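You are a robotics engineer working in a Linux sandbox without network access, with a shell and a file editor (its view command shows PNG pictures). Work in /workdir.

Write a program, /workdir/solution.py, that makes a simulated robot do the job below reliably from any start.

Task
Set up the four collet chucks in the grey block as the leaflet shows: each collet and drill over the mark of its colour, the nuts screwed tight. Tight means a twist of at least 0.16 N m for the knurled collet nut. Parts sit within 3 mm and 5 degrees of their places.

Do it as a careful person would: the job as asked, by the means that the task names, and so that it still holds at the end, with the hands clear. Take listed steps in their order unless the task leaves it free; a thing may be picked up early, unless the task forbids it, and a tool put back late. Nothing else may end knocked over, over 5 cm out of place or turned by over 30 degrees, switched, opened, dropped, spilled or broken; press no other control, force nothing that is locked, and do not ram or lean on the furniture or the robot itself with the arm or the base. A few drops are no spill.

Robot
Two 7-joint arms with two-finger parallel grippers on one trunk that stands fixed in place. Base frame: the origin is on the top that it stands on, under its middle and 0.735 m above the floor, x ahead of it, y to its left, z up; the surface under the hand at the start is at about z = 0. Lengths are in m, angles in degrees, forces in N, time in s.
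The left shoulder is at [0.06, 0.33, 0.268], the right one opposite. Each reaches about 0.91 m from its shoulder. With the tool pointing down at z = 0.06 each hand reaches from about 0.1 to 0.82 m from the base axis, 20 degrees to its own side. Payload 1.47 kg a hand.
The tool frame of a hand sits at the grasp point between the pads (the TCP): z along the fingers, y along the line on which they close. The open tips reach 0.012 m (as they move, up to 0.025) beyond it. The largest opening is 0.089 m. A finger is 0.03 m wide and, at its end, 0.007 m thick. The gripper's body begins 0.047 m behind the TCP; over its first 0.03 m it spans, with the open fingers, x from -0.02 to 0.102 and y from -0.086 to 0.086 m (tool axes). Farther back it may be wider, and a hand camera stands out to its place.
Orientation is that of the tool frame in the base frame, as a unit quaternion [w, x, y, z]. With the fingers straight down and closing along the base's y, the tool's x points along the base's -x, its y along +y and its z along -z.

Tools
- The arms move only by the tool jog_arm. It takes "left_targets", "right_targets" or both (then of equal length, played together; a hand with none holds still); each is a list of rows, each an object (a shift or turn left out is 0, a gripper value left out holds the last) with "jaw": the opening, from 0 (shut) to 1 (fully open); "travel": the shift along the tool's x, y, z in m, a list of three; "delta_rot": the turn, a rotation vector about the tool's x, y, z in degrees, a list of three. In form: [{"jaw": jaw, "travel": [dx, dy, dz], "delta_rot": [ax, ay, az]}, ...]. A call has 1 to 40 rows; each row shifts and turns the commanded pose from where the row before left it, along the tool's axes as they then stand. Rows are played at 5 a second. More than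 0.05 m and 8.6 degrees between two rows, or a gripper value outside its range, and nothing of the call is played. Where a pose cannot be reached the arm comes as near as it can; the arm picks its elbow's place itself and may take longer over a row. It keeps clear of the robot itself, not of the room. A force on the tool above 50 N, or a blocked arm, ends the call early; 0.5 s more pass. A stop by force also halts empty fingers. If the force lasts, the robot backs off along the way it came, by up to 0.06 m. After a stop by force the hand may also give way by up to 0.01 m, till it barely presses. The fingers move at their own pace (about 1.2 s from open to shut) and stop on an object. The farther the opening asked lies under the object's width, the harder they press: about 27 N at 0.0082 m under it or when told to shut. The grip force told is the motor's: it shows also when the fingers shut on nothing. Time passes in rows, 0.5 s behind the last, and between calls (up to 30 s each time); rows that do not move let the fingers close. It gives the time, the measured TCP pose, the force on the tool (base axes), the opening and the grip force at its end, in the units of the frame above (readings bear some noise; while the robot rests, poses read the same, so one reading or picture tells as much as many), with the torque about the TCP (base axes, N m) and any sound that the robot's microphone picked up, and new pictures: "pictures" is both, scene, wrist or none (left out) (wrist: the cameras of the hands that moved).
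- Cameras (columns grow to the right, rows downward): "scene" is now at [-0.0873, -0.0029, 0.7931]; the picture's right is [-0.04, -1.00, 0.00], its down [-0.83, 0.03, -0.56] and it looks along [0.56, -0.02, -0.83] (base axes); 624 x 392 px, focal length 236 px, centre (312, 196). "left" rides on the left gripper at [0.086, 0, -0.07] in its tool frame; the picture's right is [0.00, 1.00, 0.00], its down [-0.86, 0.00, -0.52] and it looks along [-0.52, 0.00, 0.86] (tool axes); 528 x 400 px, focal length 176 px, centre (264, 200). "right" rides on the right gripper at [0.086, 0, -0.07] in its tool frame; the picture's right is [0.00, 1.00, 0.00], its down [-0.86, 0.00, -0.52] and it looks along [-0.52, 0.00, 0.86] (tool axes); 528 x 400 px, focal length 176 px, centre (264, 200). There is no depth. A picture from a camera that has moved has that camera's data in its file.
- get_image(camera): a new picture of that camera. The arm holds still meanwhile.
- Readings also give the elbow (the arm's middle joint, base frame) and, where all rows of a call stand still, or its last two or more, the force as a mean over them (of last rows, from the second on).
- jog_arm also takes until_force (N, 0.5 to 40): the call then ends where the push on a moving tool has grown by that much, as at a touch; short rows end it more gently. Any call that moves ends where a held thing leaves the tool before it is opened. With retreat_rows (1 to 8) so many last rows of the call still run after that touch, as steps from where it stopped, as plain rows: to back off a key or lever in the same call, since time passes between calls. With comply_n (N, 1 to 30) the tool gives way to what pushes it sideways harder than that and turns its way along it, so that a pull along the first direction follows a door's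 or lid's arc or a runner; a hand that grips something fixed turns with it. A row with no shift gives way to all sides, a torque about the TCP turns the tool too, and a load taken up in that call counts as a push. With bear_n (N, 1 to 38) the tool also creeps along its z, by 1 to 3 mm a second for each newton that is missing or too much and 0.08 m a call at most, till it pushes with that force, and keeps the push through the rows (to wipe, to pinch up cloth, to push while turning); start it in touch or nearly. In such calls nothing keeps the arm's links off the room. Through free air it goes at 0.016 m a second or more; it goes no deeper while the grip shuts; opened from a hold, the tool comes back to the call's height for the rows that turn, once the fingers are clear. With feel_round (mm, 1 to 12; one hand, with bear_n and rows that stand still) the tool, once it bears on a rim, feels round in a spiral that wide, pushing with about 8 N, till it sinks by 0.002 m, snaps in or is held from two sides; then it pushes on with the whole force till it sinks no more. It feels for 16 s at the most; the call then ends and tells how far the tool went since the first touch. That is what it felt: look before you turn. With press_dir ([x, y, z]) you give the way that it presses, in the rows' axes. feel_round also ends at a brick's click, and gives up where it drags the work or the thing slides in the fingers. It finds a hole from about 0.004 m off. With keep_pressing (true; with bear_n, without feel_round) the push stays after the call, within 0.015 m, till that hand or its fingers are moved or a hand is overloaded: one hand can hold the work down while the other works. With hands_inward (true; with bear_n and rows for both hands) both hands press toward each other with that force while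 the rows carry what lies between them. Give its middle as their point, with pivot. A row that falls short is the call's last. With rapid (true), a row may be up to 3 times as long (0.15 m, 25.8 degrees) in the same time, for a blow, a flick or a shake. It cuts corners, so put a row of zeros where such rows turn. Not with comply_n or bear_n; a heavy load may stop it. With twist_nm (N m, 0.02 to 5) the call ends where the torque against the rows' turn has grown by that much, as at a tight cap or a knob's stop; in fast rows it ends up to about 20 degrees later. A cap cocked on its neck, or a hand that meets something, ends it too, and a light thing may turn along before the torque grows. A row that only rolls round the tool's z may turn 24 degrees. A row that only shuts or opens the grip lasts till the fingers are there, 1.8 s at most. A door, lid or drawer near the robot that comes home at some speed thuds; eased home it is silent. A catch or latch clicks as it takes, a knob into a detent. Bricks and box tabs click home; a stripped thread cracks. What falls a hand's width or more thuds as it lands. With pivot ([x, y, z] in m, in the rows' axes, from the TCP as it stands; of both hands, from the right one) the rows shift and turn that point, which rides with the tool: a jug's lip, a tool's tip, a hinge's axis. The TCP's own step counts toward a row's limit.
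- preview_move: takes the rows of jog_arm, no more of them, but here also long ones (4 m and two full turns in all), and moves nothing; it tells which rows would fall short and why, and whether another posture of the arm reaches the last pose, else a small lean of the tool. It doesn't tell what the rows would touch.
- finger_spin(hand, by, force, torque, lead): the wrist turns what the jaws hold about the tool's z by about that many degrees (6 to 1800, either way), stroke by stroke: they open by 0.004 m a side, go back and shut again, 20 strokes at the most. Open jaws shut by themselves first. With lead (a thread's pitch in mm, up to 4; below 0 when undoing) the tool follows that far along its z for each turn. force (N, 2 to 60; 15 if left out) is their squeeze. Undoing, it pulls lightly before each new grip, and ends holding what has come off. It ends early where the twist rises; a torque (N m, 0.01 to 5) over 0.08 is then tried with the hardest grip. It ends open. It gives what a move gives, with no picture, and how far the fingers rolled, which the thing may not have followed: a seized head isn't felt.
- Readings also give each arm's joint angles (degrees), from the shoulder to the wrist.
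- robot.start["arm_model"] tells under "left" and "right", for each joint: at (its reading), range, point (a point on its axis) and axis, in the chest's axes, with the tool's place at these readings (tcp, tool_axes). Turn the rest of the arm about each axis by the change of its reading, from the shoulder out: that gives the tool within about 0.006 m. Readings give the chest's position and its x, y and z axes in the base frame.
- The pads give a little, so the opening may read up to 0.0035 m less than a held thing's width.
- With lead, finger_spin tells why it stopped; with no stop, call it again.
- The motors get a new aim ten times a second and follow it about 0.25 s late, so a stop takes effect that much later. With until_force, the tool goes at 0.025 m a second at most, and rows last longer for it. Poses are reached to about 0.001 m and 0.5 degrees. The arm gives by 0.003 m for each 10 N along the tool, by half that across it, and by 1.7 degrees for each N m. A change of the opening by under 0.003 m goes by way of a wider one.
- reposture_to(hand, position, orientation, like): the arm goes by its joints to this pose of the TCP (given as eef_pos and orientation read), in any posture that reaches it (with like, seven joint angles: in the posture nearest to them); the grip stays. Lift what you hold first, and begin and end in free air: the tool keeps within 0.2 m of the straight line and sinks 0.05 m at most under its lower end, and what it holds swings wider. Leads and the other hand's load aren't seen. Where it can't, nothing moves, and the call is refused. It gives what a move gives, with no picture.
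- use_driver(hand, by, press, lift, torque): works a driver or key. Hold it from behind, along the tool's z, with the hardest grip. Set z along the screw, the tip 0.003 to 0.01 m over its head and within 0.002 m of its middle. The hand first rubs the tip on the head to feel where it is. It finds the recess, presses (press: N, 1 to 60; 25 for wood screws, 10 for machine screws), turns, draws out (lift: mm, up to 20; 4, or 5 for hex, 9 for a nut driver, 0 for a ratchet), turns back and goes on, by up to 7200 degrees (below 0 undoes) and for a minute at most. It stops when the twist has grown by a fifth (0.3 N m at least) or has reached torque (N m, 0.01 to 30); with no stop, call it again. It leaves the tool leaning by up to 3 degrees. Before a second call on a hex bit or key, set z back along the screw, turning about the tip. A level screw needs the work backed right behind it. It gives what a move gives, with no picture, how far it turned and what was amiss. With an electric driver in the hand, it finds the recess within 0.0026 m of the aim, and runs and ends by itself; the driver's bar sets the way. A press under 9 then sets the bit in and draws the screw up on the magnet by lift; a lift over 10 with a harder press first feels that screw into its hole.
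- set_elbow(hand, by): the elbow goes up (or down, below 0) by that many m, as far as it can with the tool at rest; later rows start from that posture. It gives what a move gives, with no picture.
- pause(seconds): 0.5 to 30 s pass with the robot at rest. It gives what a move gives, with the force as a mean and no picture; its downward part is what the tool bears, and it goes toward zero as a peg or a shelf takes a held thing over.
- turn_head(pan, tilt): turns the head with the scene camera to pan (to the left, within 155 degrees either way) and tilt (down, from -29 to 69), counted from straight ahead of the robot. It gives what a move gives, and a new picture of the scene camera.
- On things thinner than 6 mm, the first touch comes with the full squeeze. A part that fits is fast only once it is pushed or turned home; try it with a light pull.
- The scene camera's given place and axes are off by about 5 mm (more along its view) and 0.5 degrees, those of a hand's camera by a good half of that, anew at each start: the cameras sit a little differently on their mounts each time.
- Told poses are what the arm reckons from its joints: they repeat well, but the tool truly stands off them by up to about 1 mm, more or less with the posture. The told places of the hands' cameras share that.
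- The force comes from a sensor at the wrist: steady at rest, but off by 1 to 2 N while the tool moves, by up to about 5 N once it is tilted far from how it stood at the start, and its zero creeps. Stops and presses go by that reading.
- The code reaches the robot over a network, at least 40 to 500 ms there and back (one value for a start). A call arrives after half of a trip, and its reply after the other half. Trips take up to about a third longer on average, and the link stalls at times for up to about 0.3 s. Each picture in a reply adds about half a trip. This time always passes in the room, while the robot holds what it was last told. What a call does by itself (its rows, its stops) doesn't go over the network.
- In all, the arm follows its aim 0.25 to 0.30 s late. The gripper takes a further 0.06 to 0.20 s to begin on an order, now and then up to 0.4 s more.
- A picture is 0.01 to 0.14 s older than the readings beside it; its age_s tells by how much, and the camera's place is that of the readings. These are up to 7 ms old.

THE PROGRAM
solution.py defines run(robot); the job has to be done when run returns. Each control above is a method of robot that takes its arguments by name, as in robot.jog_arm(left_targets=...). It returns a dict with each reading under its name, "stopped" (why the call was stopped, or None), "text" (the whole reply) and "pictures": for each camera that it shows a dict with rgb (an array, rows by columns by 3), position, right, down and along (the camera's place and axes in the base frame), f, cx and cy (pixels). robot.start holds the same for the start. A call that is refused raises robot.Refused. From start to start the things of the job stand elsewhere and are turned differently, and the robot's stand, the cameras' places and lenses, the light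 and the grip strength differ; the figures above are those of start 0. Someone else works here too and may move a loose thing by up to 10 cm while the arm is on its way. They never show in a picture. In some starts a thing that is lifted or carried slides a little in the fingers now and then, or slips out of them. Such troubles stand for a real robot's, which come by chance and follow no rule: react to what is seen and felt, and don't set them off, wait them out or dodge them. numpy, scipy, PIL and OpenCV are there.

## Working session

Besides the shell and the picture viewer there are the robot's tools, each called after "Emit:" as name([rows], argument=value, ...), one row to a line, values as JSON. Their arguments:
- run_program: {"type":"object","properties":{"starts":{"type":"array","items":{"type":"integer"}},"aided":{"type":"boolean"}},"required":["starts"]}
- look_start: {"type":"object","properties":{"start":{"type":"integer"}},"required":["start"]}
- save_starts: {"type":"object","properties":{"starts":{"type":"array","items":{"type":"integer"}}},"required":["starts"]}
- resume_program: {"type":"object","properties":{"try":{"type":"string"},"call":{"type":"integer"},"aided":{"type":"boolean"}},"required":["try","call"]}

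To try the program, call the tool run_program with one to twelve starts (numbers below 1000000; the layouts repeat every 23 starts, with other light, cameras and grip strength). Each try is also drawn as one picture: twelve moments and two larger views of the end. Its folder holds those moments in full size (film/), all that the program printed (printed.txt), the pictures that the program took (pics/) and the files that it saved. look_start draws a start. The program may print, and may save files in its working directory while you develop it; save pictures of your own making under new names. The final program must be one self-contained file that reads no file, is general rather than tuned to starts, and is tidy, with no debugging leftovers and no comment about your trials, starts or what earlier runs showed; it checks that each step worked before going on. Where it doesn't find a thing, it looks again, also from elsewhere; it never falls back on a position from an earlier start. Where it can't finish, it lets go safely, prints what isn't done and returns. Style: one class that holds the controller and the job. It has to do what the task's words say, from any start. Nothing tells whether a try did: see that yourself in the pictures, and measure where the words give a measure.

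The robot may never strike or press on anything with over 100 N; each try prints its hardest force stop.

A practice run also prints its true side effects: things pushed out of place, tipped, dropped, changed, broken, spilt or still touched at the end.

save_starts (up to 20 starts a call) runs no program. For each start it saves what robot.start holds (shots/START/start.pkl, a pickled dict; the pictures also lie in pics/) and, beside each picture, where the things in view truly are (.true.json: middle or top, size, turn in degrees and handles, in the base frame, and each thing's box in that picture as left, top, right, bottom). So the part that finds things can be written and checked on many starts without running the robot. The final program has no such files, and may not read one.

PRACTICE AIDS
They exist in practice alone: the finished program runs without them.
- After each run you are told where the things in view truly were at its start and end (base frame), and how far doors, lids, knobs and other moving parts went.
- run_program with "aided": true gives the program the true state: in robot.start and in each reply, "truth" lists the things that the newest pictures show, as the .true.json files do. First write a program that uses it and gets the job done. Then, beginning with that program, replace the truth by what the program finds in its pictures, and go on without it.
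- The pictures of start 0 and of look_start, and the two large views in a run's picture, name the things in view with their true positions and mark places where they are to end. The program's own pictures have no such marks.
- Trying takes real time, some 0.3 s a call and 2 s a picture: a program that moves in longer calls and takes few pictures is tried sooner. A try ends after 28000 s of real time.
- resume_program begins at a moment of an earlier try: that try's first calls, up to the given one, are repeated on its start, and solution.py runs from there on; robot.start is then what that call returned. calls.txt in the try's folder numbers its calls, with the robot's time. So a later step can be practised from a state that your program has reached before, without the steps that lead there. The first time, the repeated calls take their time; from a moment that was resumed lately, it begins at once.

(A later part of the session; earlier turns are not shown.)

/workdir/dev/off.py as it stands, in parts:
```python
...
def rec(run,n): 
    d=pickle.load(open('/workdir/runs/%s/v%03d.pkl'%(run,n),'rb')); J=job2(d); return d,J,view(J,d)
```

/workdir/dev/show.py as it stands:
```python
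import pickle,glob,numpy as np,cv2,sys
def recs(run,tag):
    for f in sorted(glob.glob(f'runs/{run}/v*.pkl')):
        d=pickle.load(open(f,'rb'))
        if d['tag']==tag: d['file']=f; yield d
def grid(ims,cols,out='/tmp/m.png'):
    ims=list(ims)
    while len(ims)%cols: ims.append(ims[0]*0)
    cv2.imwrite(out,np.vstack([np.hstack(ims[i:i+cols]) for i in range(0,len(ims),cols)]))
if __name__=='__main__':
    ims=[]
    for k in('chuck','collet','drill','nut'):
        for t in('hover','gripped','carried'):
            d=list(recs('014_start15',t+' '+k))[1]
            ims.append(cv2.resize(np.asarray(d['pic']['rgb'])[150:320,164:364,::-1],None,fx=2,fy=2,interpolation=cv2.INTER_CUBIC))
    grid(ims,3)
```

```bash
cd /workdir && cat src/30_find.py
```

```text
    # ------------------------------------------------------------------ the other things

    def spot_leaflet(self, picture):
        """Searches a scene picture for the leaflet's white top edge and its base plate; returns the top's pose."""
        shades = np.log(cv2.GaussianBlur(np.asarray(picture["rgb"], np.float32), (0, 0), 0.6) + 10)
        axes = np.array([picture["right"], picture["down"], picture["along"]]).T
        grid = np.meshgrid(np.arange(0.04, 0.26, 0.003), np.arange(-0.15, 0.15, 0.004), LEAFLET_TOP)
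        tops = np.stack(grid, -1).reshape(-1, 1, 3)
        edge = np.outer(np.linspace(-0.95, 0.95, 20), [0, LEAFLET_HALF_WIDTH, 0])
        flank = np.outer(np.linspace(0.01 - LEAFLET_HEEL, 0.07, 8), [1, 0, 0])
        flank += [0, LEAFLET_HALF_WIDTH - 0.005, -LEAFLET_TOP]

        def steps(yaw, points, across):
            sides = []
            for side in (points, points + across):
                local = (tops + side @ about("z", yaw).T - picture["position"]) @ axes
                pixels = [picture["cx"], picture["cy"]] + picture["f"] * local[..., :2] / local[..., 2:]
                sides.append(cv2.remap(shades, np.float32(pixels), None, cv2.INTER_LINEAR))
            return sides[0] - sides[1]

        def score(yaw):
            rims = [steps(yaw, flank * [1, side, 1], [0, 0.01 * side, 0]) for side in (-1, 1)]
            rims.append(steps(yaw, edge[::2] - [LEAFLET_HEEL - 0.006, 0, LEAFLET_TOP], [-0.012, 0, 0]))
            return (np.clip(steps(yaw, edge, [-0.008, 0, 0]).min(axis=2), -0.03, 0.25).sum(axis=1)
                    + np.minimum(np.linalg.norm(np.hstack(rims), axis=2), 0.25).sum(axis=1))

        best = max(np.arange(-20, 20, 0.8), key=lambda yaw: score(yaw).max())
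        self.note("leaflet", score(best).max(), tops[score(best).argmax(), 0] * 1000, best)
        return (tops[score(best).argmax(), 0], about("z", best)) if score(best).max() > 6 else None

    def find_leaflet(self):
        """Looks for the leaflet's stand, which the arms must keep clear of, if need be with the head turned."""
        found = self.spot_leaflet(self.robot.get_image(camera="scene")["pictures"]["scene"])
        for pan in (0, 15, -15):
            found = found or self.spot_leaflet(self.robot.turn_head(pan=pan, tilt=62)["pictures"]["scene"])
        self.leaflet = found or self.leaflet

    def unexplained(self, view, with_block=True):
        """Which pixels show neither the gripper nor the block (or only its marks), the leaflet or a known part."""
        solids = [part["foot"] + corners @ part["axes"].T for part in self.parts for _, _, corners in shape_of(part)]
        origin, axes, _ = self.block_model(np.zeros(3))
        eye, looks = self.camera(view)
        body = np.array(list(itertools.product((-1, 1), (-1, 1), (0, 1)))) * [*BLOCK_HALF, RAIL_TOP]
        flank = (body[4:] if eye[0] > origin[0] else body[:4]) * [1, 1, 0.8]
        block = [body] if with_block else [flank, *(corners for _, _, corners in self.marks())]
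        solids += [origin + corners @ axes.T for corners in block]
        if self.leaflet is not None:
            face = [(down * LEAFLET_DEPTH, side * LEAFLET_HALF_WIDTH, -down * LEAFLET_TOP)
                    for down in (0, 0.97) for side in (-1, 1)]
            solids.append(self.leaflet[0] + np.array(face) @ self.leaflet[1].T)
        known = np.zeros(view["free"].shape, np.uint8)
        for corners in solids:
            if len(corners) <= 8:
                corners = np.concatenate([np.linspace(a, b, 20) for a, b in itertools.combinations(corners, 2)])
            corners = corners[(corners - eye) @ looks[:, 2] > 0.02]
            if len(corners):
                self.fill(known, self.project(view, corners))
        return view["free"] * (1 - cv2.dilate(known, np.ones((3, 3), np.uint8)))

    def plan_grid(self, cell):
        half = WORK_HALF_WIDTH + 0.03
        return np.arange(0.14, 0.72, cell), self.block[1] + np.arange(-half, half, cell)

    def showing_shade(self, view, name):
        """How surely each pixel shows a marking colour, bright or dark steel, and not the table, a shadow or wood."""
        if name not in ("bright", "dark"):
            return self.painted(view, name.split()[-1])
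        grey, grid = view["rgb"].max(axis=2), self.plan_grid(0.01)
        table = self.plan_view(view, grey, *grid, 0.0)[self.plan_view(view, self.unexplained(view), *grid, 0.0) > 0.99]
        level = np.median(table) if table.size else np.median(grey)
        if name == "dark":
            shade = 0.62 - grey / level
        else:
            shade = grey / (cv2.medianBlur(np.uint8(grey / 2), 41) * 2.0 + 1) - 1.1
        return np.clip(shade / 0.17, 0, 1) * np.clip((0.3 - np.ptp(view["rgb"], axis=2) / level) / 0.12, 0, 1)

    def nearness(self, view, x, y):
        """How well a view shows a place on the table: near 1 from straight above, less from afar and aslant."""
        eye = self.camera(view)[0]
        return (0.27 ** 2 * eye[2]) ** 2 / ((x - eye[0]) ** 2 + (y - eye[1]) ** 2 + eye[2] ** 2) ** 3

    def showing(self, views, point):
        """The three views that show a point and its surroundings best."""
        def rating(view):
            around = point + 0.03 * np.array([(0, 0, 0), (1, 0, 0), (-1, 0, 0), (0, 1, 0), (0, -1, 0), (0, 0, 1)])
            free = self.sample(view["free"], self.project(view, around))
            return self.nearness(view, *point[:2]) * free[0] * (0.25 + 0.75 * free.min())

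        return [view for view in sorted(views, key=rating, reverse=True)[:3] if rating(view) > 0.05]

    def blobs(self, views, name, levels, radius, most):
        """The places, each on one of the levels, at which the views agree on an unexplained blob of a colour."""
        cell = 0.0015
        xs, ys = self.plan_grid(cell)
        images = [self.showing_shade(view, name) for view in views]
        sigma, responses = 0.6 * radius / cell, []
        for z in levels:
            weights = [self.plan_view(view, self.unexplained(view, z < RAIL_TOP + 0.002), xs, ys, z)
                       * self.nearness(view, xs[:, None], ys) for view in views]
            total = sum(weight * self.plan_view(view, image, xs, ys, z)
                        for weight, view, image in zip(weights, views, images))
            plan = (total / (sum(weights) + 0.1)).astype(np.float32)
            responses.append(cv2.GaussianBlur(plan, (0, 0), sigma) - cv2.GaussianBlur(plan, (0, 0), 2.2 * sigma))
        response, level = np.max(responses, axis=0), np.argmax(responses, axis=0)
        peaks = np.argwhere((response == ndimage.maximum_filter(response, 29)) & (response > 0.03))
        peaks = sorted(peaks, key=lambda peak: -response[tuple(peak)])[:most]
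        self.note("blobs", name, [round(float(response[i, j]), 2) for i, j in peaks])
        return [np.array([xs[i], ys[j], levels[level[i, j]]]) for i, j in peaks]

    def slopes(self, view, name):
        """How steeply a channel falls at each pixel, along the columns and the rows."""
        if ("slopes", name) not in view:
            smooth = cv2.GaussianBlur(self.channel(view, name), (0, 0), 0.8)
            view["slopes", name] = -np.dstack(np.gradient(smooth)[::-1]) * view["free"][..., None]
        return view["slopes", name]

    def likeness(self, views, part, shifts, ends_only=False):
        """A quick measure of how well a part's outline lies on edges, for each of the shifts."""
        scores = []
        for view in views:
            outline = self.outline(view, shape_of(part), part["foot"], part["axes"])
            at, normals, channels = (array[::1 + len(shifts) // 800] for array in outline)
            pixels = self.project(view, part["foot"] + at @ part["axes"].T + shifts[:, None]).astype(np.float32)
            counted = np.abs(normals[:, 1]) >= 0.5 * ends_only
            for name in set(channels[counted]):
                chosen = counted & (channels == name)
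                slopes = self.slopes(view, "dark" if name == "any" else name)
                fall = (cv2.remap(slopes, pixels[:, chosen], None, cv2.INTER_LINEAR) * normals[chosen]).sum(axis=2)
                scores.append(np.tanh(np.abs(fall) / 5) / (1 + ends_only) if name == "any" else np.tanh(fall / 5))
        return np.concatenate(scores, axis=1).mean(axis=1)

    def likeliest(self, views, guesses, shifts):
        """The guesses, each shifted to where it matches the views best; the best come first."""
        scores = [self.likeness(views, guess, shifts) for guess in guesses]
        return sorted((dict(guess, foot=guess["foot"] + shifts[score.argmax()], likeness=score.max())
                       for guess, score in zip(guesses, scores)), key=lambda guess: -guess["likeness"])

    @staticmethod
    def level_shifts(spread):
        line = np.arange(-spread, spread + 0.0001, 0.0015)
        return np.array(list(itertools.product(line, line, [0.0])))

    def wrong_way_round(self, views, drill):
        """Whether a fallen drill's flutes are where its smooth shank should be; its outline hardly tells."""
        def roughness(sense):
            points = eye_catcher(drill) + np.outer(sense * np.linspace(0.011, 0.037, 20), drill["axes"][:, 2])
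            shades = [self.sample(self.channel(view, "dark"), self.project(view, points)) for view in views]
            steps = [np.diff(shade[self.in_sight(view, points, [drill])]) for view, shade in zip(views, shades)]
            return np.median(np.abs(np.concatenate([*steps, [2.0]])))

        return roughness(-1) > 1.2 * roughness(1) + 0.2

    def refine(self, views, part, aside=0.01, up=None, lean=None):
        """A resting part fitted to the views, with the share and number of its outline's points that were found."""
        def model(values):
            moved = turned(part, cv2.Rodrigues(np.radians(values[3:6]))[0], eye_catcher(part))
            return moved["foot"] + values[:3], moved["axes"] @ about("z", values[6]), None

        kind, firm = part["kind"], on_end(part) and not lean
        up, lean = up or (0.0002 if firm else 0.001), lean or (0.1 if firm else 1)
        slack = [aside, aside, up, lean, lean, 0.01 if firm else 20, 10 if kind == "chuck" else 0.01]
        for may_reverse in (kind == "drill" and not on_end(part), False):
            values, share, count = self.fit(views, shape_of(part), model, slack, (3, 2), spare=[part])
            foot, axes, _ = model(values)
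            part = dict(part, foot=foot, axes=axes, share=share, count=count / len(views))
            if not (may_reverse and self.wrong_way_round(views, part)):
                break
            part = reversed_part(part)
        return dict(part, paint=max(self.paint_on(view, part) for view in views))

    def paint_on(self, view, part):
        """How much of a part's coloured piece shows its colour."""
        if not part["colour"]:
            return 1.0
        inside = np.zeros(view["free"].shape, np.uint8)
        at, _, _ = self.outline(view, shape_of(part)[:1], part["foot"], part["axes"])
        cv2.fillPoly(inside, [self.project(view, part["foot"] + at @ part["axes"].T).round().astype(np.int32)], 1)
        return (self.painted(view, part["colour"]) * inside).sum() / max(inside.sum(), 1)

    @staticmethod
    def convincing(part):
        """Whether a fit shows a part. A fallen collet may hide its colour behind its body, or show little else."""
        least = 0.44 if part["paint"] > 0.04 else 1.0
        if part["kind"] == "collet" and not upright(part):
            if part["paint"] > 0.6 and not on_end(part):
                least = 0.29
            elif part["count"] > 28:
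                least = min(least, 0.44 if on_end(part) else 0.58)
        return part["share"] > least and part["count"] > (12 if part["colour"] else 25)

    def plausible(self, views, part):
        """Whether a fallen part would lie outside the table and the known things, and is not a mark on a rail."""
        middle, radius = eye_catcher(part)[None], shape_of(part)[0][1][:, 1].max()
        if self.clearance(middle) < 0.4 * radius - 0.004 or corners_of(part)[:, 2].min() < -0.005:
            return False
        return any(self.sample(self.unexplained(view, False), self.project(view, middle))[0] > 0.5 for view in views)

    @staticmethod
    def attitudes(kind, colour, centre, tilts):
        """Parts with their eye-catcher at a point, at the tilts and turned every way."""
        middle, parts = eye_height(kind, colour), []
        for tilt in tilts:
            if tilt % 180:
                headings = range(0, 360, 5 if kind == "drill" else 12)
            else:
                headings = range(0, 180, 15) if kind == "chuck" else [0]
            for axes in (about("z", heading) @ about("x", tilt) for heading in headings):
                parts.append(new_part(kind, colour, centre - middle * axes[:, 2], axes))
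        return parts

    def match_resting(self, views, kind, colour, centre, tilt, height):
        """The parts that explain a blob best, if they rest in a given way. Shadows draw a dark blob far aside."""
        level = height + eye_height(kind, colour) * np.cos(np.radians(tilt))
        if colour and abs(level - centre[2]) > 0.035:
            return []
        centre = self.on_level(views[0], self.project(views[0], centre), level)
        guesses = self.attitudes(kind, colour, centre, [tilt])
        guesses = self.likeliest(views, guesses, self.level_shifts(BLOB_ERROR[kind]))
        return [self.refine(views, guess) for guess in guesses[:2]]

    def match_propped(self, views, kind, colour, centre):
        """The parts that explain a blob best, at any height and tilt."""
        guesses = self.attitudes(kind, colour, centre, range(0, 181, 18))
        guesses = self.likeliest(views[:1], guesses, self.level_shifts(BLOB_ERROR[kind]))[:12]
        depths = np.outer(np.linspace(-1, 1, 15), unit(centre - self.camera(views[0])[0]))
        for step in (12, 8, 6, 4, 2):
            shifts = (0.002 * step * depths[:, None] + self.level_shifts(0.0015)).reshape(-1, 3)
            turns = [about(axis, sense * step * (3 if axis == "z" else 1)) for axis in "xyz" for sense in (-1, 1)]
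            families = [[turned(guess, guess["axes"] @ turn @ guess["axes"].T, eye_catcher(guess))
                         for turn in (np.eye(3), *turns)] for guess in guesses]
            guesses = [self.likeliest(views, family, shifts)[0] for family in families]
            guesses = sorted(guesses, key=lambda guess: -guess["likeness"])[:max(2, step // 2)]
        return [self.refine(views, guess, up=0.01, lean=10) for guess in guesses]

    def spot(self, views, kind, colour, wanted, fallen):
        """Searches the views for standing or for fallen parts that are not known yet; the surest come first."""
        name, profile, _ = pieces(kind, colour)[0]
        radius, found = profile[:, 1].max(), []
        rests = sorted({(0, HOLDER_FLOOR * (kind in HOLDER_MARGIN)), *RESTS[kind] * fallen})
        levels = FALLEN_LEVELS if fallen else [rests[0][1] + eye_height(kind, colour)]
        leads = [(centre, rests) for centre in self.blobs(views, name, levels, max(radius, 0.004), 2 * wanted + 2)]
        if fallen and kind == "collet":
            feet = self.blobs(views, "bright", [rests[-1][1]], 0.0095, 12)
            leads += [(foot - eye_height(kind, colour) * UP, rests[-1:]) for foot in feet]
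        for centre, ways in leads:
            seeing = self.showing(views, centre)
            if len(seeing) > 1:
                matches = [part for rest in ways for part in self.match_resting(seeing, kind, colour, centre, *rest)]
                if len(ways) > 1:
                    propped = self.match_propped(seeing, kind, colour, centre)
                    matches += [dict(part, share=part["share"] - 0.06) for part in propped]
                found += [part for part in matches if not fallen or self.plausible(seeing, part)]
        self.note("spot", kind, colour, sorted([(round(float(p["share"]), 2), round(p["count"])) for p in found])[::-1][:6])
        parts = []
        found = [part for part in found if self.convincing(part) and (colour or part["share"] > 0.5)]
        for part in sorted(found, key=lambda part: -part["share"]):
            if all(np.linalg.norm(eye_catcher(part) - eye_catcher(other)) > 0.03 for other in parts):
                parts.append(part)
        return parts[:wanted]

    def locate(self, views, part, shifts, **slack):
        """The part as the views show it, where it is expected or off by one of the shifts, or None."""
        turns = [0] if on_end(part) else range(-15, 16, 5)
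        guesses = self.likeliest(views, [turned(part, about("z", turn), eye_catcher(part)) for turn in turns], shifts)
        fits = [self.refine(views, guess, **slack) for guess in (part, *guesses[:3])]
        self.note("locate", part, fits)
        return max(filter(self.convincing, fits), key=lambda fit: fit["share"], default=None)

    def half_hidden(self, view, part):
        at, _, _ = self.outline(view, shape_of(part), part["foot"], part["axes"])
        return self.in_sight(view, part["foot"] + at @ part["axes"].T, [part]).mean() < 0.55

    def sight(self, views, part, from_above=True):
        """Measures a resting part anew; returns whether it still is about where it was."""
        either_way = from_above and part["kind"] == "nut" and on_end(part)
        guesses = [part, reversed_part(part)] if either_way else [part]
        fits = filter(None, (self.locate(views, guess, self.level_shifts(0.0075)) for guess in guesses))
        # A nut on its head shows fewer clear edges than one that stands right.
        found = max(fits, key=lambda fit: fit["share"] - 0.1 * upright(fit), default={})
        part.update(found)
        return bool(found)

    def shifted_hold(self, hand, slide, tilt, sway=0.0, spin=0.0, ahead=0.0, aside=0.0):
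        """The held part, had it slid along its axis, tilted between the fingers, swayed toward one or spun."""
        part, tool = self.carried(hand), self.measured(hand)[1]
        pivot = along_part(part, (self.measured_pose(hand)[:3] - part["foot"]) @ part["axes"][:, 2] + 0.01)
        part = turned(part, cv2.Rodrigues(tool @ np.radians([sway, tilt, 0]))[0], pivot)
        return dict(part, foot=along_part(part, slide) + tool @ [ahead, aside, 0], axes=part["axes"] @ about("z", spin))

    def match_hold(self, hand, view, slides, tilts, sways):
        """The change in the hold that explains a view best, and the share of the outline that it explains."""
        def model(values):
            shifted = self.shifted_hold(hand, *(start + values))
            return shifted["foot"], shifted["axes"], None

        part, rated = self.held[hand], []
        for tilt, sway in itertools.product(tilts, sways):
            guess = self.shifted_hold(hand, 0, tilt, sway)
            scores = self.likeness([view], guess, np.outer(slides, guess["axes"][:, 2]), ends_only=len(sways) == 1)
            scores -= 0.1 * np.tanh(abs(tilt) / 8) + 0.1 * np.tanh(np.abs(slides) / 0.01)
            rated.append((scores.max(), slides[scores.argmax()], tilt, sway, 0, 0, 0))
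        start = np.array(max(rated)[1:])
        play = 0.0002 * abs(start[1]) + 1e-6
        slack = [0.001 + play, 4 if len(tilts) > 1 else 0.01, 0.1 * len(sways), 3 if part["kind"] == "chuck" else 0.01,
                 play, 0.0003]
        reaches = (5, 3, 3, 2, 2) if play > 0.002 else (3, 2, 2)
        values, share, _ = self.fit([view], shape_of(part), model, slack, reaches, spare=[part])
        return start + values, share

    def hold_change(self, hand, view):
        """How the held part has moved between the fingers. One view cannot tell a drill's tilt from its slide."""
        slides = np.arange(-0.055, 0.0101, 0.0005)
        if self.held[hand]["kind"] == "drill":
            likely, unlikely = (slides, [0], [0]), (slides[::2], [0], range(-21, 22, 3))
        else:
            likely = slides[slides > -0.0201], range(-24, 25), [0]
            unlikely = slides[::2], range(-60, 61, 3), (-1, 0, 1)
        change, share = self.match_hold(hand, view, *likely)
        if share < 0.66:
            wider = self.match_hold(hand, view, *unlikely)
            self.note("wider", wider[0] * [1000, 1, 1, 1, 1000, 1000], wider[1])
            if wider[1] > max(share + 0.12, 0.55):
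                change, share = wider
        self.note("held", self.held[hand]["kind"], change * [1000, 1, 1, 1, 1000, 1000], share)
        return change * (share > 0.44)

    def sight_held(self, hand, view):
        """Measures anew how a part is held; returns whether it has tilted much."""
        if not self.still_holds(hand):
            raise RuntimeError("it slipped out of the fingers")
        part = self.held[hand]
        slide, tilt, sway, spin, ahead, _ = self.hold_change(hand, view)
        slipped = abs(slide) > 0.0015 or abs(tilt) > 2
        part.update(self.shifted_hold(hand, slide * slipped, tilt * slipped, 0, spin, ahead * slipped))
        self.take_hold(hand, part)
        if max(abs(tilt), abs(sway)) > 5:
            part["stood at"] = None
        if abs(sway) > 5:
            raise RuntimeError("it hangs askew from the fingertips")
        return abs(tilt) > 5

    def in_seat(self, view, part, colour, height):
        """Looks for a part on the station of a colour, about at a height; returns it as it sits there, or None."""
        guess = dict(part, foot=np.array([*self.station_in(view, colour), height]), axes=self.seated_axes())
        return self.locate([view], guess, np.outer(np.arange(-0.004, 0.03, 0.001), UP), aside=0.0002, up=0.005)

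    def missing(self):
        """How many parts of each kind and colour are unaccounted for."""
        counts = {("nut", None): 4, ("chuck", None): 4}
        counts.update({pair: 1 for pair in itertools.product(("collet", "drill"), COLOURS)})
        for part in self.parts:
            counts[part["kind"], part["colour"]] -= 1
        return {pair: count for pair, count in counts.items() if count > 0}

    def forget(self, part):
        self.parts = [other for other in self.parts if other["identity"] is not part["identity"]]
        self.last_seen = part["foot"][:2]

    def take_stock(self, views, fallen):
        """Checks the loose parts against the views, and searches for the missing ones, if asked also as fallen."""
        for part in list(self.parts):
            seeing = self.showing(views, eye_catcher(part))
            if not part["station"] and len(seeing) > 1 and self.nearness(seeing[0], *part["foot"][:2]) > 0.4:
                if not self.sight(seeing, part):
                    self.forget(part)
        for (kind, colour), count in self.missing().items():
            if colour or not fallen:
                self.add_found(kind, self.spot(views, kind, colour, count, False))
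        for (kind, colour), count in self.missing().items():
            self.add_found(kind, self.spot(views, kind, colour, count, fallen))

    def add_found(self, kind, found):
        """Takes in parts of a kind. The chucks' or drills' holder is a box round its holes, which lie evenly."""
        self.parts += found
        self.holes[kind] += [part["foot"][:2] for part in found
                             if kind in HOLDER_MARGIN and upright(part) and abs(part["foot"][2] - HOLDER_FLOOR) < 0.002]
        if self.holes[kind]:
            holes = np.float32(self.holes[kind]) * 1000
            mirrored = 2 * np.float32(cv2.minEnclosingCircle(holes)[0]) - holes
            centre, size, yaw = cv2.minAreaRect(np.concatenate([holes, mirrored]))
            half = np.array(size) / 2000 + HOLDER_MARGIN[kind]
            self.fixtures[kind + " holder"] = (np.array(centre) / 1000, yaw, half, 0, HOLDER_TOP)

    def look_down(self, x, y):
        """A view from over a place on the table as a list, which is empty if no hand can get there."""
        hand = "left" if y > self.block[1] else "right"
        poses = [[x, y, z, 180, lean] for lean in (0, -15) for z in (0.17, 0.21)]
        pose = self.best_pose(hand, poses, FULL_GAP, enough=0.03, least=0.025)
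        if pose is None:
            return []
        self.use(hand)
        self.travel(hand, pose, gap=FULL_GAP)
        return [self.look(hand)]

    def survey(self, hand):
        """Views of the table on a hand's side of the block."""
        offsets = [0.02, 0.14, 0.26, 0.37] if hand == "left" else [-0.10, -0.22, -0.33]
        places = [(0.51, offset) for offset in offsets] + [(0.38, offset) for offset in offsets[:0:-1]]
        return [view for x, offset in places for view in self.look_down(x, self.block[1] + offset)]

    def search(self, kind, colour):
        """Looks for a part from more and more places, beginning where something was last seen."""
        places = [(x, self.block[1] + offset) for x in (0.35, 0.46, 0.57) for offset in np.arange(-0.34, 0.40, 0.103)]
        places.sort(key=lambda place: np.hypot(*(np.subtract(place, self.last_seen))))
        views = []
        for first in range(0, len(places), 4):
            if first == 4:
                self.park_both()
                self.find_leaflet()
            for x, y in sorted(places[first:first + 4], key=lambda place: place[1]):
                views += self.look_down(x, y)
            self.take_stock(views, fallen=True)
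            if self.loose(kind, colour) and (first or (kind, None) not in self.missing()):
                return
        self.attempts[kind, colour] += 5
        raise RuntimeError("it was not found")
```

```bash
cd /workdir && sed -n 463,562p runs/042_start13/log.txt | cut -c1-210; cat dev/off.py
```

```text
 770 1466.2 == bring nut blue v187
 776 1476.4 sight nut None [1.4, -0.1, -0.0] 0.68 76.0 1.0 err [1.8, 0.2, -0.5] tilt 0 yaw -19.0
 776 1476.4 sight nut None [3.5, -1.2, 0.0] 0.41 54.0 1.0 err [3.8, -0.9, -0.4] tilt 0 yaw -19.0
 779 1480.1 sight nut None [-0.2, -0.3, -0.2] 0.6 74.0 1.0 err [1.5, -0.2, -0.6] tilt 0 yaw -19.0
 782 1485.2 picked nut left [469.0, 28.0, 10.0, 180.0, -27.0] slant -27.06 41.2 [28.6, 38.0, 1.7, 88.9, 12.4, 77.0, 24.7]
 786 1488.3 DROP nut None [468.8, 27.72, 79.66] []
 786 1488.3 TROUBLE RuntimeError: stopped: the held thing left the tool; the commanded pose is now the measured one ['set_all', 'bring', 'bring', 'bring', 'set_in', 'insert', 'line_up', 'travel', 'move']
 788 1494.3 == recovered v189
 808 1527.3 sight nut None [-0.0, 0.0, -0.0] 0.83 58.33 1.0 err [-0.0, -0.2, -0.5] tilt 0 yaw -16.0
 808 1527.3 sight nut None [0.7, 1.7, -0.0] 0.45 38.0 1.0 err [0.7, 1.5, -0.6] tilt 0 yaw -16.0
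 808 1527.3 sight nut None [0.3, 0.3, 0.0] 0.83 63.33 1.0 err [0.2, 0.5, -0.6] tilt 0 yaw -54.0
 808 1527.3 sight nut None [0.3, 0.9, -0.1] 0.41 37.33 1.0 err [0.2, 1.1, -0.7] tilt 0 yaw -54.0
 808 1527.3 blobs dark [0.39, 0.37, 0.29, 0.28, 0.24, 0.24]
 808 1527.3 spot nut None [(0.74, 57), (0.72, 61), (0.71, 60), (0.6, 14), (0.56, 14), (0.42, 11)]
 808 1527.3 stock 14.44 {('nut', None): 1} []
 812 1547.1 leaflet 11.239999771118164 [124.0, -46.0, 265.0] 0.8
 829 1572.3 sight nut None [0.3, 0.0, -0.1] 0.82 59.67 1.0 err [0.3, -0.2, -0.6] tilt 0 yaw -16.0
 829 1572.3 sight nut None [-0.1, -0.2, -0.0] 0.26 22.67 1.0 err [-0.1, -0.4, -0.5] tilt 0 yaw -16.0
 829 1572.3 sight nut None [0.2, 0.1, -0.0] 0.83 66.67 1.0 err [0.4, 0.5, -0.6] tilt 0 yaw -54.0
 829 1572.3 sight nut None [0.5, 1.5, 0.0] 0.36 34.33 1.0 err [0.6, 2.0, -0.5] tilt 0 yaw -54.0
 829 1572.3 sight nut None [-0.2, -0.2, 0.1] 0.73 66.0 1.0 err [-0.1, -0.5, -0.4] tilt 0 yaw 3.0
 829 1572.3 sight nut None [-8.4, -7.0, -0.0] 0.29 24.0 1.0 err [-8.3, -7.3, -0.5] tilt 0 yaw 3.0
 829 1572.3 blobs dark [0.42, 0.3, 0.26, 0.23]
 829 1572.3 spot nut None [(0.4, 22), (0.34, 10), (0.3, 18), (0.26, 12), (0.26, 9), (0.23, 13)]
 829 1572.3 stock 12.27 {('nut', None): 1} []
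 829 1572.3 == bring nut blue v197
 835 1594.9 sight nut None [1.4, -0.5, -0.0] 0.63 71.0 1.0 err [1.3, -1.0, -0.4] tilt 0 yaw 3.0
 835 1594.9 sight nut None [3.0, 0.9, 0.0] 0.4 52.0 1.0 err [2.9, 0.5, -0.4] tilt 0 yaw 3.0
 838 1598.7 sight nut None [-0.1, 0.2, -0.1] 0.59 71.0 1.0 err [1.2, -0.8, -0.6] tilt 0 yaw 3.0
 840 1602.8 picked nut left [470.0, 40.0, 10.0, 180.0, -27.0] slant -26.95 42.1 [29.6, 37.3, -1.0, 90.0, 13.4, 77.2, 23.0]
 842 1607.3 held nut [-0.82, 0.14, 0.0, 0.0, 0.0, -0.06] 0.99
 844 1617.4 lowered nut blue [0.0, 0.0] 0 86.61 [-0.3, 0.6, 1.2]
 846 1619.9 == bring nut green v200
 851 1629.2 sight nut None [0.2, 0.5, -0.1] 0.78 87.0 1.0 err [0.5, 1.0, -0.6] tilt 0 yaw -54.0
 851 1629.2 sight nut None [1.1, 2.3, -0.0] 0.35 46.0 1.0 err [1.5, 2.8, -0.6] tilt 0 yaw -54.0
 854 1633.0 sight nut None [-0.0, 0.1, -0.1] 0.8 98.0 1.0 err [0.5, 1.1, -0.8] tilt 0 yaw -54.0
 856 1637.0 picked nut left [541.0, -15.0, 9.0, 250.0, -27.0] slant -27.05 42.1 [24.5, 32.5, 2.7, 102.1, 35.2, 47.8, 72.1]
 858 1642.0 held nut [0.13, 0.11, 0.0, 0.0, -0.0, 0.07] 0.9
 860 1651.8 lowered nut green [0.0, 0.0] 0 86.37 [0.0, 0.7, 1.1]
 862 1654.3 == bring nut yellow v203
 870 1670.2 sight nut None [-0.4, -0.2, -0.1] 0.95 108.0 1.0 err [-0.0, -0.3, -0.6] tilt 0 yaw -16.0
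 870 1670.2 sight nut None [0.8, -2.0, -0.0] 0.43 58.0 1.0 err [1.1, -2.2, -0.6] tilt 0 yaw -16.0
 872 1673.0 sight nut None [0.2, 0.1, -0.1] 0.9 114.0 1.0 err [0.2, -0.3, -0.7] tilt 0 yaw -16.0
 874 1677.0 picked nut right [505.0, -64.0, 9.0, 120.0, -27.0] slant -27.04 40.7 [16.8, 25.5, 3.7, 112.1, 32.2, 52.2, 57.9]
 875 1677.0    > jog_arm heard: thud
 878 1681.7 DROP nut None [445.88, -22.51, 193.7] [([0.523, -0.038, 0.012], 180)]
 878 1681.7 TROUBLE RuntimeError: stopped: the held thing left the tool; the commanded pose is now the measured one ['set_all', 'bring', 'bring', 'bring', 'set_in', 'insert', 'line_up', 'travel', 'move']
 879 1685.7 == recovered v205
 893 1700.9 blobs dark [0.38, 0.36, 0.25, 0.23, 0.22, 0.21]
 893 1700.9 spot nut None [(0.9, 90), (0.78, 84), (0.76, 82), (0.48, 26), (0.47, 25), (0.41, 34)]
 893 1700.9 stock 15.43 {('nut', None): 1} [('nut', None, [523.0, -38.0, 23.0], [0.0, 0.0, -1.0])]
 897 1723.5 leaflet 11.359999656677246 [124.0, -46.0, 265.0] 0.8
 913 1749.0 sight nut None [0.0, 0.1, -0.1] 0.85 78.0 1.0 err [0.3, 0.1, -0.7] tilt 180 yaw 75.0
 913 1749.0 sight nut None [0.0, 0.4, 0.1] 0.47 35.67 1.0 err [0.3, 0.4, -0.5] tilt 180 yaw 75.0
 913 1749.0 blobs dark [0.39, 0.27, 0.27, 0.25]
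 913 1749.0 spot nut None [(0.34, 27), (0.34, 12), (0.25, 13)]
 913 1749.0 stock 12.24 {('nut', None): 1} [('nut', None, [523.0, -38.0, 23.0], [0.0, 0.0, -1.0])]
 913 1749.0 == bring nut yellow v213
 919 1772.0 sight nut None [-0.1, 0.8, -0.0] 0.81 104.0 1.0 err [0.2, 0.9, -0.7] tilt 180 yaw 75.0
 919 1772.0 sight nut None [-0.1, -1.4, 0.0] 0.64 70.0 1.0 err [0.2, -1.3, -0.6] tilt 180 yaw 75.0
 922 1775.8 sight nut None [-0.0, -0.2, -0.0] 0.84 73.0 1.0 err [0.2, 0.7, -0.7] tilt 180 yaw 75.0
 924 1779.8 picked nut left [523.0, -37.0, 13.0, 270.0, -36.0] slant 144.09 40.5 [27.2, 26.6, 3.7, 114.8, 59.7, 33.8, 70.4]
 924 1779.8 put down [570.0, 370.0, 21.0, 105.0, 54.0]
 939 1812.7 sight nut None [0.2, -0.2, -1.2] 0.97 55.33 1.0 err [-0.1, -0.9, -0.2] tilt 90 yaw -165.0
 939 1812.7 blobs dark [0.46, 0.32, 0.31, 0.21]
 939 1812.7 spot nut None [(0.33, 24), (0.33, 15), (0.29, 13), (0.28, 27), (0.24, 25), (0.07, 8)]
 939 1812.7 stock 8.34 {('nut', None): 1} [('nut', None, [568.0, 380.0, 20.0], [0.26, -0.97, -0.0])]
 942 1825.5 leaflet 11.300000190734863 [127.0, -46.0, 265.0] 0.8
 952 1840.2 sight nut None [0.0, -0.0, -0.2] 0.96 54.33 1.0 err [-0.1, -0.9, -0.4] tilt 90 yaw -165.0
 952 1840.2 blobs dark [0.45, 0.31, 0.23, 0.22]
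 952 1840.2 spot nut None [(0.4, 29), (0.4, 28)]
 952 1840.2 stock 8.21 {('nut', None): 1} [('nut', None, [568.0, 380.0, 20.0], [0.25, -0.97, -0.0])]
 952 1840.2 == bring nut yellow v223
 958 1859.6 sight nut None [0.2, 0.0, 0.1] 0.88 56.0 1.0 err [0.1, -0.9, -0.4] tilt 90 yaw -165.0
 960 1862.9 sight nut None [-0.0, -0.1, 0.4] 0.88 77.0 1.0 err [0.1, -1.0, -0.3] tilt 90 yaw -165.0
 962 1866.3 picked nut left [571.0, 370.0, 20.0, 285.0, 54.0] slant -37.63 40.5 [18.2, 41.8, -2.6, 92.7, -42.7, 82.6, 141.1]
 965 1876.1 held nut [-1.77, -0.79, -0.0, 0.0, 0.0, 0.05] 0.88
 967 1885.4 lowered nut yellow [0.0, 0.0] 0 85.4 [-0.7, 0.9, 1.7]
 970 1887.9 in_seat nut None [0.1, -0.1, -0.8] 0.78 80.0 1.0 err [0.5, 0.3, -0.8] tilt 0 yaw 25.0
 987 1912.9 blobs dark [0.36, 0.25, 0.25, 0.23]
 987 1912.9 spot nut None [(0.31, 23), (0.31, 11), (0.29, 20), (0.23, 9)]
 987 1912.9 stock 11.11 {('nut', None): 1} []
 991 1929.7 leaflet 11.3100004196167 [127.0, -46.0, 265.0] 0.8
1007 1956.4 blobs dark [0.39, 0.27, 0.26, 0.25]
1007 1956.4 spot nut None [(0.36, 13), (0.32, 19), (0.31, 11), (0.23, 9)]
1007 1956.4 stock 10.67 {('nut', None): 1} []
1025 1997.3 blobs dark [0.42, 0.29, 0.27, 0.25]
1025 1997.3 spot nut None [(0.32, 22), (0.3, 22), (0.26, 7), (0.25, 17)]
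1025 1997.3 stock 12.36 {('nut', None): 1} []
1045 2039.5 blobs dark [0.43, 0.3, 0.26, 0.25]
1045 2039.5 spot nut None [(0.32, 22), (0.3, 22), (0.26, 7), (0.25, 17), (0.25, 15)]
1045 2039.5 stock 15.11 {('nut', None): 1} []
1063 2079.8 blobs dark [0.44, 0.3, 0.26, 0.26]
1063 2079.8 spot nut None [(0.38, 10), (0.25, 15), (0.24, 12)]
1063 2079.8 stock 12.55 {('nut', None): 1} []
1071 2100.8 blobs dark [0.45, 0.3, 0.26, 0.26]
1071 2100.8 spot nut None [(0.38, 10), (0.25, 15), (0.24, 12)]
1071 2100.8 stock 12.68 {('nut', None): 1} []
1071 2100.8 TROUBLE RuntimeError: it was not found ['set_all', 'search']
1072 2115.8 == recovered v251
"""offline helpers"""
import pickle,glob,sys,time,os
sys.path.insert(0,'/workdir/dev')
exec(''.join(open(f).read() for f in sorted(glob.glob('/workdir/src/*.py'))))
from show import grid
np.set_printoptions(precision=2,suppress=True,linewidth=200)
CN={'six':'red','eight':'yellow','ten':'green','twelve':'blue'}
def job(d):
    J=ChuckSetter.__new__(ChuckSetter); J.state=d['state']; J.mount={h:d['mount'] for h in SIDE}; J.held={h:None for h in SIDE}; J.order=COLOURS; J.parts=[]; J.boxes={}; J.block=None; J.leaflet=None
    if d['block'] is not None: J.set_block(d['block'])
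    return J
def view(J,d): J.state=d['state']; return J.view_of(d['hand'],d['pic'])
def tparts(d):
    o=[]
    for t in d['truth']:
        k=t['name'].split()[-1]
        if k in('chuck','collet','drill','nut'): o.append(dict(kind=k,colour=CN.get(t['name'].split()[0]),foot=np.array(t['centre'])-[0,0,t['size'][2]/2+0.0005*(k in('collet','nut') and t['centre'][2]<.03)],axes=about('z',t['yaw']),identity=object(),tilt=t['tilt'],centre=np.array(t['centre']),yaw=t['yaw']))
    return o
def tboxes(J,d):
    for t in d['truth']:
        if t['name'].split()[-1] in('board','block'): J.boxes[t['name']]=(np.array(t['centre'][:2]),t['yaw'],np.array(t['size'][:2])/2,t['foot_top_z'][1])
def recs(pat,tags=None):
    for f in sorted(glob.glob(f'/workdir/runs/{pat}/v*.pkl')):
        d=pickle.load(open(f,'rb')); d['file']=f[14:]
        if tags is None or d['tag'] in tags: yield d
def draw(J,v,parts,half=50,scale=4,at=None):
    c=J.project(v,parts[0]['foot']+parts[0]['axes']@pieces(parts[0]['kind'],parts[0]['colour'])[0][2].mean(0) if at is None else at).round().astype(int)
    M=np.float32([[scale,0,scale*(half-c[0])],[0,scale,scale*(half-c[1])]])
    im=cv2.warpAffine(np.clip(v['rgb'][...,::-1]*1.2,0,255).astype(np.uint8),M,(2*half*scale,)*2,flags=cv2.INTER_CUBIC)
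    for p in parts:
        a,n,ch=J.outline(v,pieces(p['kind'],p['colour']),p['foot'],p['axes']); px=J.project(v,p['foot']+a@p['axes'].T)
        for q in px: cv2.circle(im,tuple(((q-c+half)*scale).round().astype(int).tolist()),1,(255,0,255),-1)
    return im
def job2(d):
    J=ChuckSetter.__new__(ChuckSetter); J.holes=collections.defaultdict(list); J.__dict__.update(d['self']); J.state=d['state']
    if 'boxes' in d['self']: J.fixtures={k:(*b[:3],0,b[3]) for k,b in J.boxes.items()}
    return J
def rec(run,n): 
    d=pickle.load(open('/workdir/runs/%s/v%03d.pkl'%(run,n),'rb')); J=job2(d); return d,J,view(J,d)
```

```bash
cd /workdir && sed -n 386,462p runs/042_start13/log.txt | cut -c1-210 | grep -v blobs; python3 -c "
exec(open('dev/off.py').read())
for n in (159,163,187,251):
    d,J,v=rec('042_start13',n); print(n,J.fixtures.keys()); print({k:b for k,b in J.fixtures.items() if 'holder' in k}); print(dict(J.holes))
"
```

```text
 657 1281.5 DROP drill blue [490.5, 152.45, 215.8] [([0.491, 0.151, 0.054], 0)]
 657 1281.5 TROUBLE RuntimeError: stopped: the held thing left the tool; the commanded pose is now the measured one ['set_all', 'bring', 'bring', 'bring', 'set_in', 'insert', 'line_up', 'travel', 'move']
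 658 1285.5 == recovered v159
 669 1298.7 sight nut None [-0.0, -0.0, -0.0] 0.86 66.0 1.0 err [0.6, -0.6, -0.7] tilt 0 yaw -22.0
 669 1298.7 sight nut None [0.1, -0.1, -0.0] 0.37 34.0 1.0 err [0.7, -0.6, -0.7] tilt 0 yaw -22.0
 669 1298.7 sight nut None [-0.0, -0.1, -0.0] 0.75 49.67 1.0 err [0.3, 0.3, -0.4] tilt 0 yaw -19.0
 669 1298.7 sight nut None [1.1, 1.5, -0.0] 0.45 35.33 1.0 err [1.5, 1.9, -0.4] tilt 0 yaw -19.0
 669 1298.7 sight nut None [0.0, -0.1, -0.1] 0.86 72.67 1.0 err [-0.1, 0.2, -0.6] tilt 0 yaw -54.0
 669 1298.7 sight nut None [0.2, 2.1, -0.1] 0.46 46.33 1.0 err [0.0, 2.4, -0.6] tilt 0 yaw -54.0
 669 1298.7 spot drill blue [(0.62, 40)]
 669 1298.7 stock 0.71 {} []
 669 1298.7 == bring drill blue v163
 673 1304.1 sight drill blue [2.1, -0.6, -0.0] 0.85 52.0 0.54 err [2.5, -0.6, 4.9] tilt 0 yaw 122.0
 676 1309.2 sight drill blue [1.5, -0.2, -0.0] 0.71 81.0 0.68 err [3.9, -0.8, 4.9] tilt 0 yaw 122.0
 679 1313.7 picked drill left [495.0, 150.0, 60.0, 170.0, 0.0] slant 0.23 11.5 [21.0, 7.8, 1.4, 125.9, -0.2, 46.1, 12.7]
 682 1318.0 wider [-0.34, -0.0, -0.26, 0.0, -0.0, -0.07] 0.65
 682 1318.0 held drill [-0.18, -0.0, -0.02, 0.0, -0.0, -0.01] 0.6
 685 1324.1 wider [-3.66, 0.0, 0.05, 0.0, -0.0, -0.03] 0.56
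 685 1324.1 held drill [-3.67, 0.0, 0.01, 0.0, -0.0, -0.05] 0.56
 685 1324.1 lowered drill blue [0.0, 0.0] 0 106.17 [0.3, 0.2, 0.3]
 689 1328.0 wider [0.22, -0.0, 0.37, 0.0, -0.0, -0.03] 0.57
 689 1328.0 held drill [3.61, -0.0, 0.02, 0.0, -0.0, -0.1] 0.63
 689 1328.0 lowered drill blue [2.2, 0.0] 0 109.88 [0.7, -0.1, 0.3]
 693 1332.0 wider [-3.49, -0.0, -0.2, 0.0, -0.0, -0.02] 0.55
 693 1332.0 held drill [0.3, 0.0, -0.01, 0.0, -0.0, 0.01] 0.56
 693 1332.0 lowered drill blue [-2.2, 0.0] 0 109.58 [0.6, 0.1, 0.4]
 697 1335.9 wider [-0.04, -0.0, -0.16, 0.0, -0.0, -0.0] 0.56
 697 1335.9 held drill [-0.03, -0.0, -0.01, 0.0, -0.0, 0.03] 0.59
 697 1335.9 lowered drill blue [0.0, 2.0] 0 109.98 [0.2, 0.0, 0.5]
 701 1339.8 wider [1.06, -0.0, -0.52, 0.0, -0.0, 0.02] 0.58
 701 1339.8 held drill [1.19, -0.0, -0.01, 0.0, -0.0, 0.07] 0.59
 701 1339.8 lowered drill blue [0.0, -2.0] 0 109.58 [0.4, 0.0, 0.1]
 705 1343.9 wider [0.97, -0.0, 0.56, 0.0, -0.0, 0.13] 0.54
 705 1343.9 held drill [1.4, -0.0, -0.0, 0.0, -0.0, -0.01] 0.56
 705 1343.9 lowered drill blue [2.0, 2.0] 0 109.88 [0.6, -0.1, 0.0]
 709 1347.8 wider [0.49, 0.0, -0.0, 0.0, -0.0, -0.05] 0.52
 709 1347.8 held drill [1.09, -0.0, -0.0, 0.0, -0.0, -0.05] 0.51
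 709 1347.8 lowered drill blue [-2.0, 2.0] 0 109.68 [0.2, -0.2, 0.3]
 713 1351.8 wider [1.95, -0.0, -1.01, -0.0, -0.0, 0.03] 0.56
 713 1351.8 held drill [1.95, -0.0, -1.01, -0.0, -0.0, 0.03] 0.56
 713 1351.8 lowered drill blue [-2.0, -2.0] 0 111.53 [0.7, -0.2, 0.3]
 717 1355.6 wider [0.12, -0.0, -0.07, 0.0, -0.0, 0.09] 0.63
 717 1355.6 held drill [-0.09, -0.0, -0.0, 0.0, -0.0, 0.27] 0.59
 717 1355.6 lowered drill blue [2.0, -2.0] 0 111.63 [1.0, -0.5, 0.0]
 721 1359.5 wider [0.2, 0.0, 0.17, 0.0, 0.0, 0.14] 0.44
 721 1359.5 held drill [0.37, 0.0, 0.01, 0.0, 0.0, 0.06] 0.43
 721 1359.5 lowered drill blue [4.4, 0.0] 0 111.93 [0.1, 0.2, 0.5]
 725 1363.8 wider [0.45, 0.0, -0.09, 0.0, -0.0, -0.09] 0.59
 725 1363.8 held drill [0.45, -0.0, -0.0, 0.0, -0.0, -0.11] 0.64
 725 1363.8 lowered drill blue [-4.4, 0.0] 0 111.33 [0.6, -0.2, 0.4]
 729 1368.9 wider [-0.2, -0.0, 0.07, 0.0, -0.0, -0.03] 0.41
 729 1368.9 held drill [0.48, -0.0, 0.01, 0.0, -0.0, -0.02] 0.45
 729 1368.9 lowered drill blue [6.5, 0.0] 0 98.62 [0.2, -0.3, 0.0]
 733 1375.2 wider [-28.32, -0.0, 1.82, 0.0, 0.0, 0.19] 0.5
 733 1375.2 held drill [-23.52, 0.0, -0.01, 0.0, -0.0, 0.01] 0.44
 733 1375.2 lowered drill blue [-6.5, 0.0] 0 80.52 [0.4, -0.5, -0.9]
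 733 1375.2 TROUBLE RuntimeError: it did not go into its seat ['set_all', 'bring', 'bring', 'bring', 'set_in', 'insert']
 733 1375.2 put down [570.0, 340.0, 33.0, 101.0, 58.0]
 741 1394.7 == recovered v179
 752 1408.9 sight nut None [0.0, 0.0, 0.0] 0.0 0.0 1.0 err [0.6, -0.6, -0.7] tilt 0 yaw -22.0
 752 1408.9 sight nut None [0.0, 0.0, 0.0] 0.0 0.0 1.0 err [0.6, -0.6, -0.7] tilt 0 yaw -22.0
 752 1408.9 sight drill blue [-0.7, -1.2, 1.1] 0.51 50.67 0.0 err [4.8, -23.1, -0.2] tilt 90 yaw 11.0
 752 1408.9 spot drill blue [(0.14, 9)]
 752 1408.9 spot nut None [(0.32, 24), (0.31, 18), (0.27, 14), (0.24, 12)]
 752 1408.9 spot drill blue [(0.62, 60), (0.47, 46), (0.39, 30), (0.38, 28), (0.29, 21)]
 752 1408.9 stock 19.0 {('nut', None): 1} [('drill', 'blue', [576.0, 311.0, 5.0], [-0.24, 0.97, -0.02])]
 752 1408.9 == bring drill blue v183
 758 1440.7 sight drill blue [-0.4, 0.4, -0.3] 0.85 122.0 0.88 err [0.1, -0.2, -2.3] tilt 90 yaw 11.0
 761 1444.6 sight drill blue [0.0, -0.1, -0.0] 0.81 111.0 0.83 err [0.2, -0.3, -2.1] tilt 90 yaw 11.0
 763 1448.0 picked drill left [567.0, 357.0, 12.0, 101.0, 54.0] slant -36.55 11.5 [-24.6, 32.1, -0.6, 111.1, 57.5, 69.3, -141.4]
 765 1455.0 held drill [-2.02, -0.0, -0.06, 0.0, -0.0, 0.26] 0.79
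 767 1463.6 lowered drill blue [0.0, 0.0] 0 68.49 [-1.5, 0.8, 1.6]
 770 1466.2 in_seat drill blue [0.0, -0.2, -0.8] 0.84 87.0 0.77 err [-0.5, -0.1, -0.8] tilt 0 yaw 135.0
159 dict_keys(['block', 'lugs', 'chuck holder', 'drill holder'])
{'chuck holder': (array([ 0.43, -0.3 ]), 66.79554748535156, array([0.07, 0.07]), 0, 0.033), 'drill holder': (array([0.38, 0.31]), 85.5301513671875, array([0.08, 0.03]), 0, 0.033)}
{'nut': [], 'chuck': [array([ 0.45, -0.36]), array([ 0.38, -0.32]), array([ 0.41, -0.25]), array([ 0.49, -0.28])], 'collet': [], 'drill': [array([0.37, 0.29]), array([0.38, 0.37]), array([0.37, 0.25]), array([0.38, 0.33])]}
163 dict_keys(['block', 'lugs', 'chuck holder', 'drill holder'])
{'chuck holder': (array([ 0.43, -0.3 ]), 66.79554748535156, array([0.07, 0.07]), 0, 0.033), 'drill holder': (array([0.38, 0.31]), 85.5301513671875, array([0.08, 0.03]), 0, 0.033)}
{'nut': [], 'chuck': [array([ 0.45, -0.36]), array([ 0.38, -0.32]), array([ 0.41, -0.25]), array([ 0.49, -0.28])], 'collet': [], 'drill': [array([0.37, 0.29]), array([0.38, 0.37]), array([0.37, 0.25]), array([0.38, 0.33])]}
187 dict_keys(['block', 'lugs', 'chuck holder', 'drill holder'])
{'chuck holder': (array([ 0.43, -0.3 ]), 66.79554748535156, array([0.07, 0.07]), 0, 0.033), 'drill holder': (array([0.44, 0.26]), 50.17147445678711, array([0.07, 0.14]), 0, 0.033)}
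{'nut': [], 'chuck': [array([ 0.45, -0.36]), array([ 0.38, -0.32]), array([ 0.41, -0.25]), array([ 0.49, -0.28])], 'collet': [], 'drill': [array([0.37, 0.29]), array([0.38, 0.37]), array([0.37, 0.25]), array([0.38, 0.33]), array([0.49, 0.15])]}
251 dict_keys(['block', 'lugs', 'chuck holder', 'drill holder'])
{'chuck holder': (array([ 0.43, -0.3 ]), 66.79554748535156, array([0.07, 0.07]), 0, 0.033), 'drill holder': (array([0.44, 0.26]), 50.17147445678711, array([0.07, 0.14]), 0, 0.033)}
{'nut': [], 'chuck': [array([ 0.45, -0.36]), array([ 0.38, -0.32]), array([ 0.41, -0.25]), array([ 0.49, -0.28])], 'collet': [], 'drill': [array([0.37, 0.29]), array([0.38, 0.37]), array([0.37, 0.25]), array([0.38, 0.33]), array([0.49, 0.15])]}
```

```bash
cd /workdir && grep -n -E "==|TROUBLE|DROP|drop" runs/042_start21/log.txt | cut -c1-150 | tail -50
```

```text
27:  67  108.3 == bring chuck blue v023
33:  86  162.6 == bring chuck green v026
39: 103  196.5 == bring chuck yellow v029
43: 116  218.2 DROP chuck None [490.45, -98.22, 111.1] [([0.479, -0.202, 0.025], 90)]
44: 116  218.2 TROUBLE RuntimeError: stopped: the held thing left the tool; the commanded pose is now the measured one ['set_all', 'bring', 'bring', '
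45: 118  224.6 == recovered v031
58: 134  250.3 == bring chuck yellow v035
80: 179  362.1 == bring chuck yellow v044
88: 203  439.4 == bring chuck red v049
94: 218  469.9 == bring collet red v052
96: 226  484.8 TROUBLE RuntimeError: it is no longer where it was seen ['set_all', 'bring', 'bring', 'bring', 'pick', 'pick', 'pick', 'come_round']
97: 227  488.0 == recovered v053
107: 237  499.7 == bring collet red v057
114: 255  533.2 == bring collet yellow v061
121: 274  571.3 == bring collet green v065
128: 291  603.9 == bring collet blue v069
135: 308  636.0 == bring drill red v073
142: 324  672.2 == bring drill yellow v076
148: 341  709.9 == bring drill green v079
153: 354  731.8 DROP drill green [469.95, -23.5, 215.4] [([0.489, -0.024, 0.051], 0)]
154: 354  731.8 TROUBLE RuntimeError: stopped: the held thing left the tool; the commanded pose is now the measured one ['set_all', 'bring', 'bring', 
155: 355  736.3 == recovered v081
167: 373  766.9 == bring drill green v085
181: 401  815.9 == bring drill blue v091
186: 418  843.9 DROP drill blue [470.0, 51.8, 215.6] [([0.507, 0.007, 0.006], 90)]
187: 418  843.9 TROUBLE RuntimeError: stopped: the held thing left the tool; the commanded pose is now the measured one ['set_all', 'bring', 'bring', 
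188: 419  848.4 == recovered v093
268: 516 1126.2 TROUBLE RuntimeError: it was not found ['set_all', 'search']
269: 517 1158.0 == recovered v117
347: 617 1445.6 TROUBLE RuntimeError: it was not found ['set_all', 'search']
348: 618 1477.5 == recovered v141
349: 618 1477.5 == bring nut green v141
356: 635 1515.8 == bring nut yellow v144
363: 651 1549.3 == bring nut red v147
413: 767 1853.8 TROUBLE RuntimeError: it was not found ['set_all', 'search']
414: 768 1883.5 == recovered v174
458: 868 2159.8 TROUBLE RuntimeError: it was not found ['set_all', 'search']
459: 869 2190.4 == recovered v198
```

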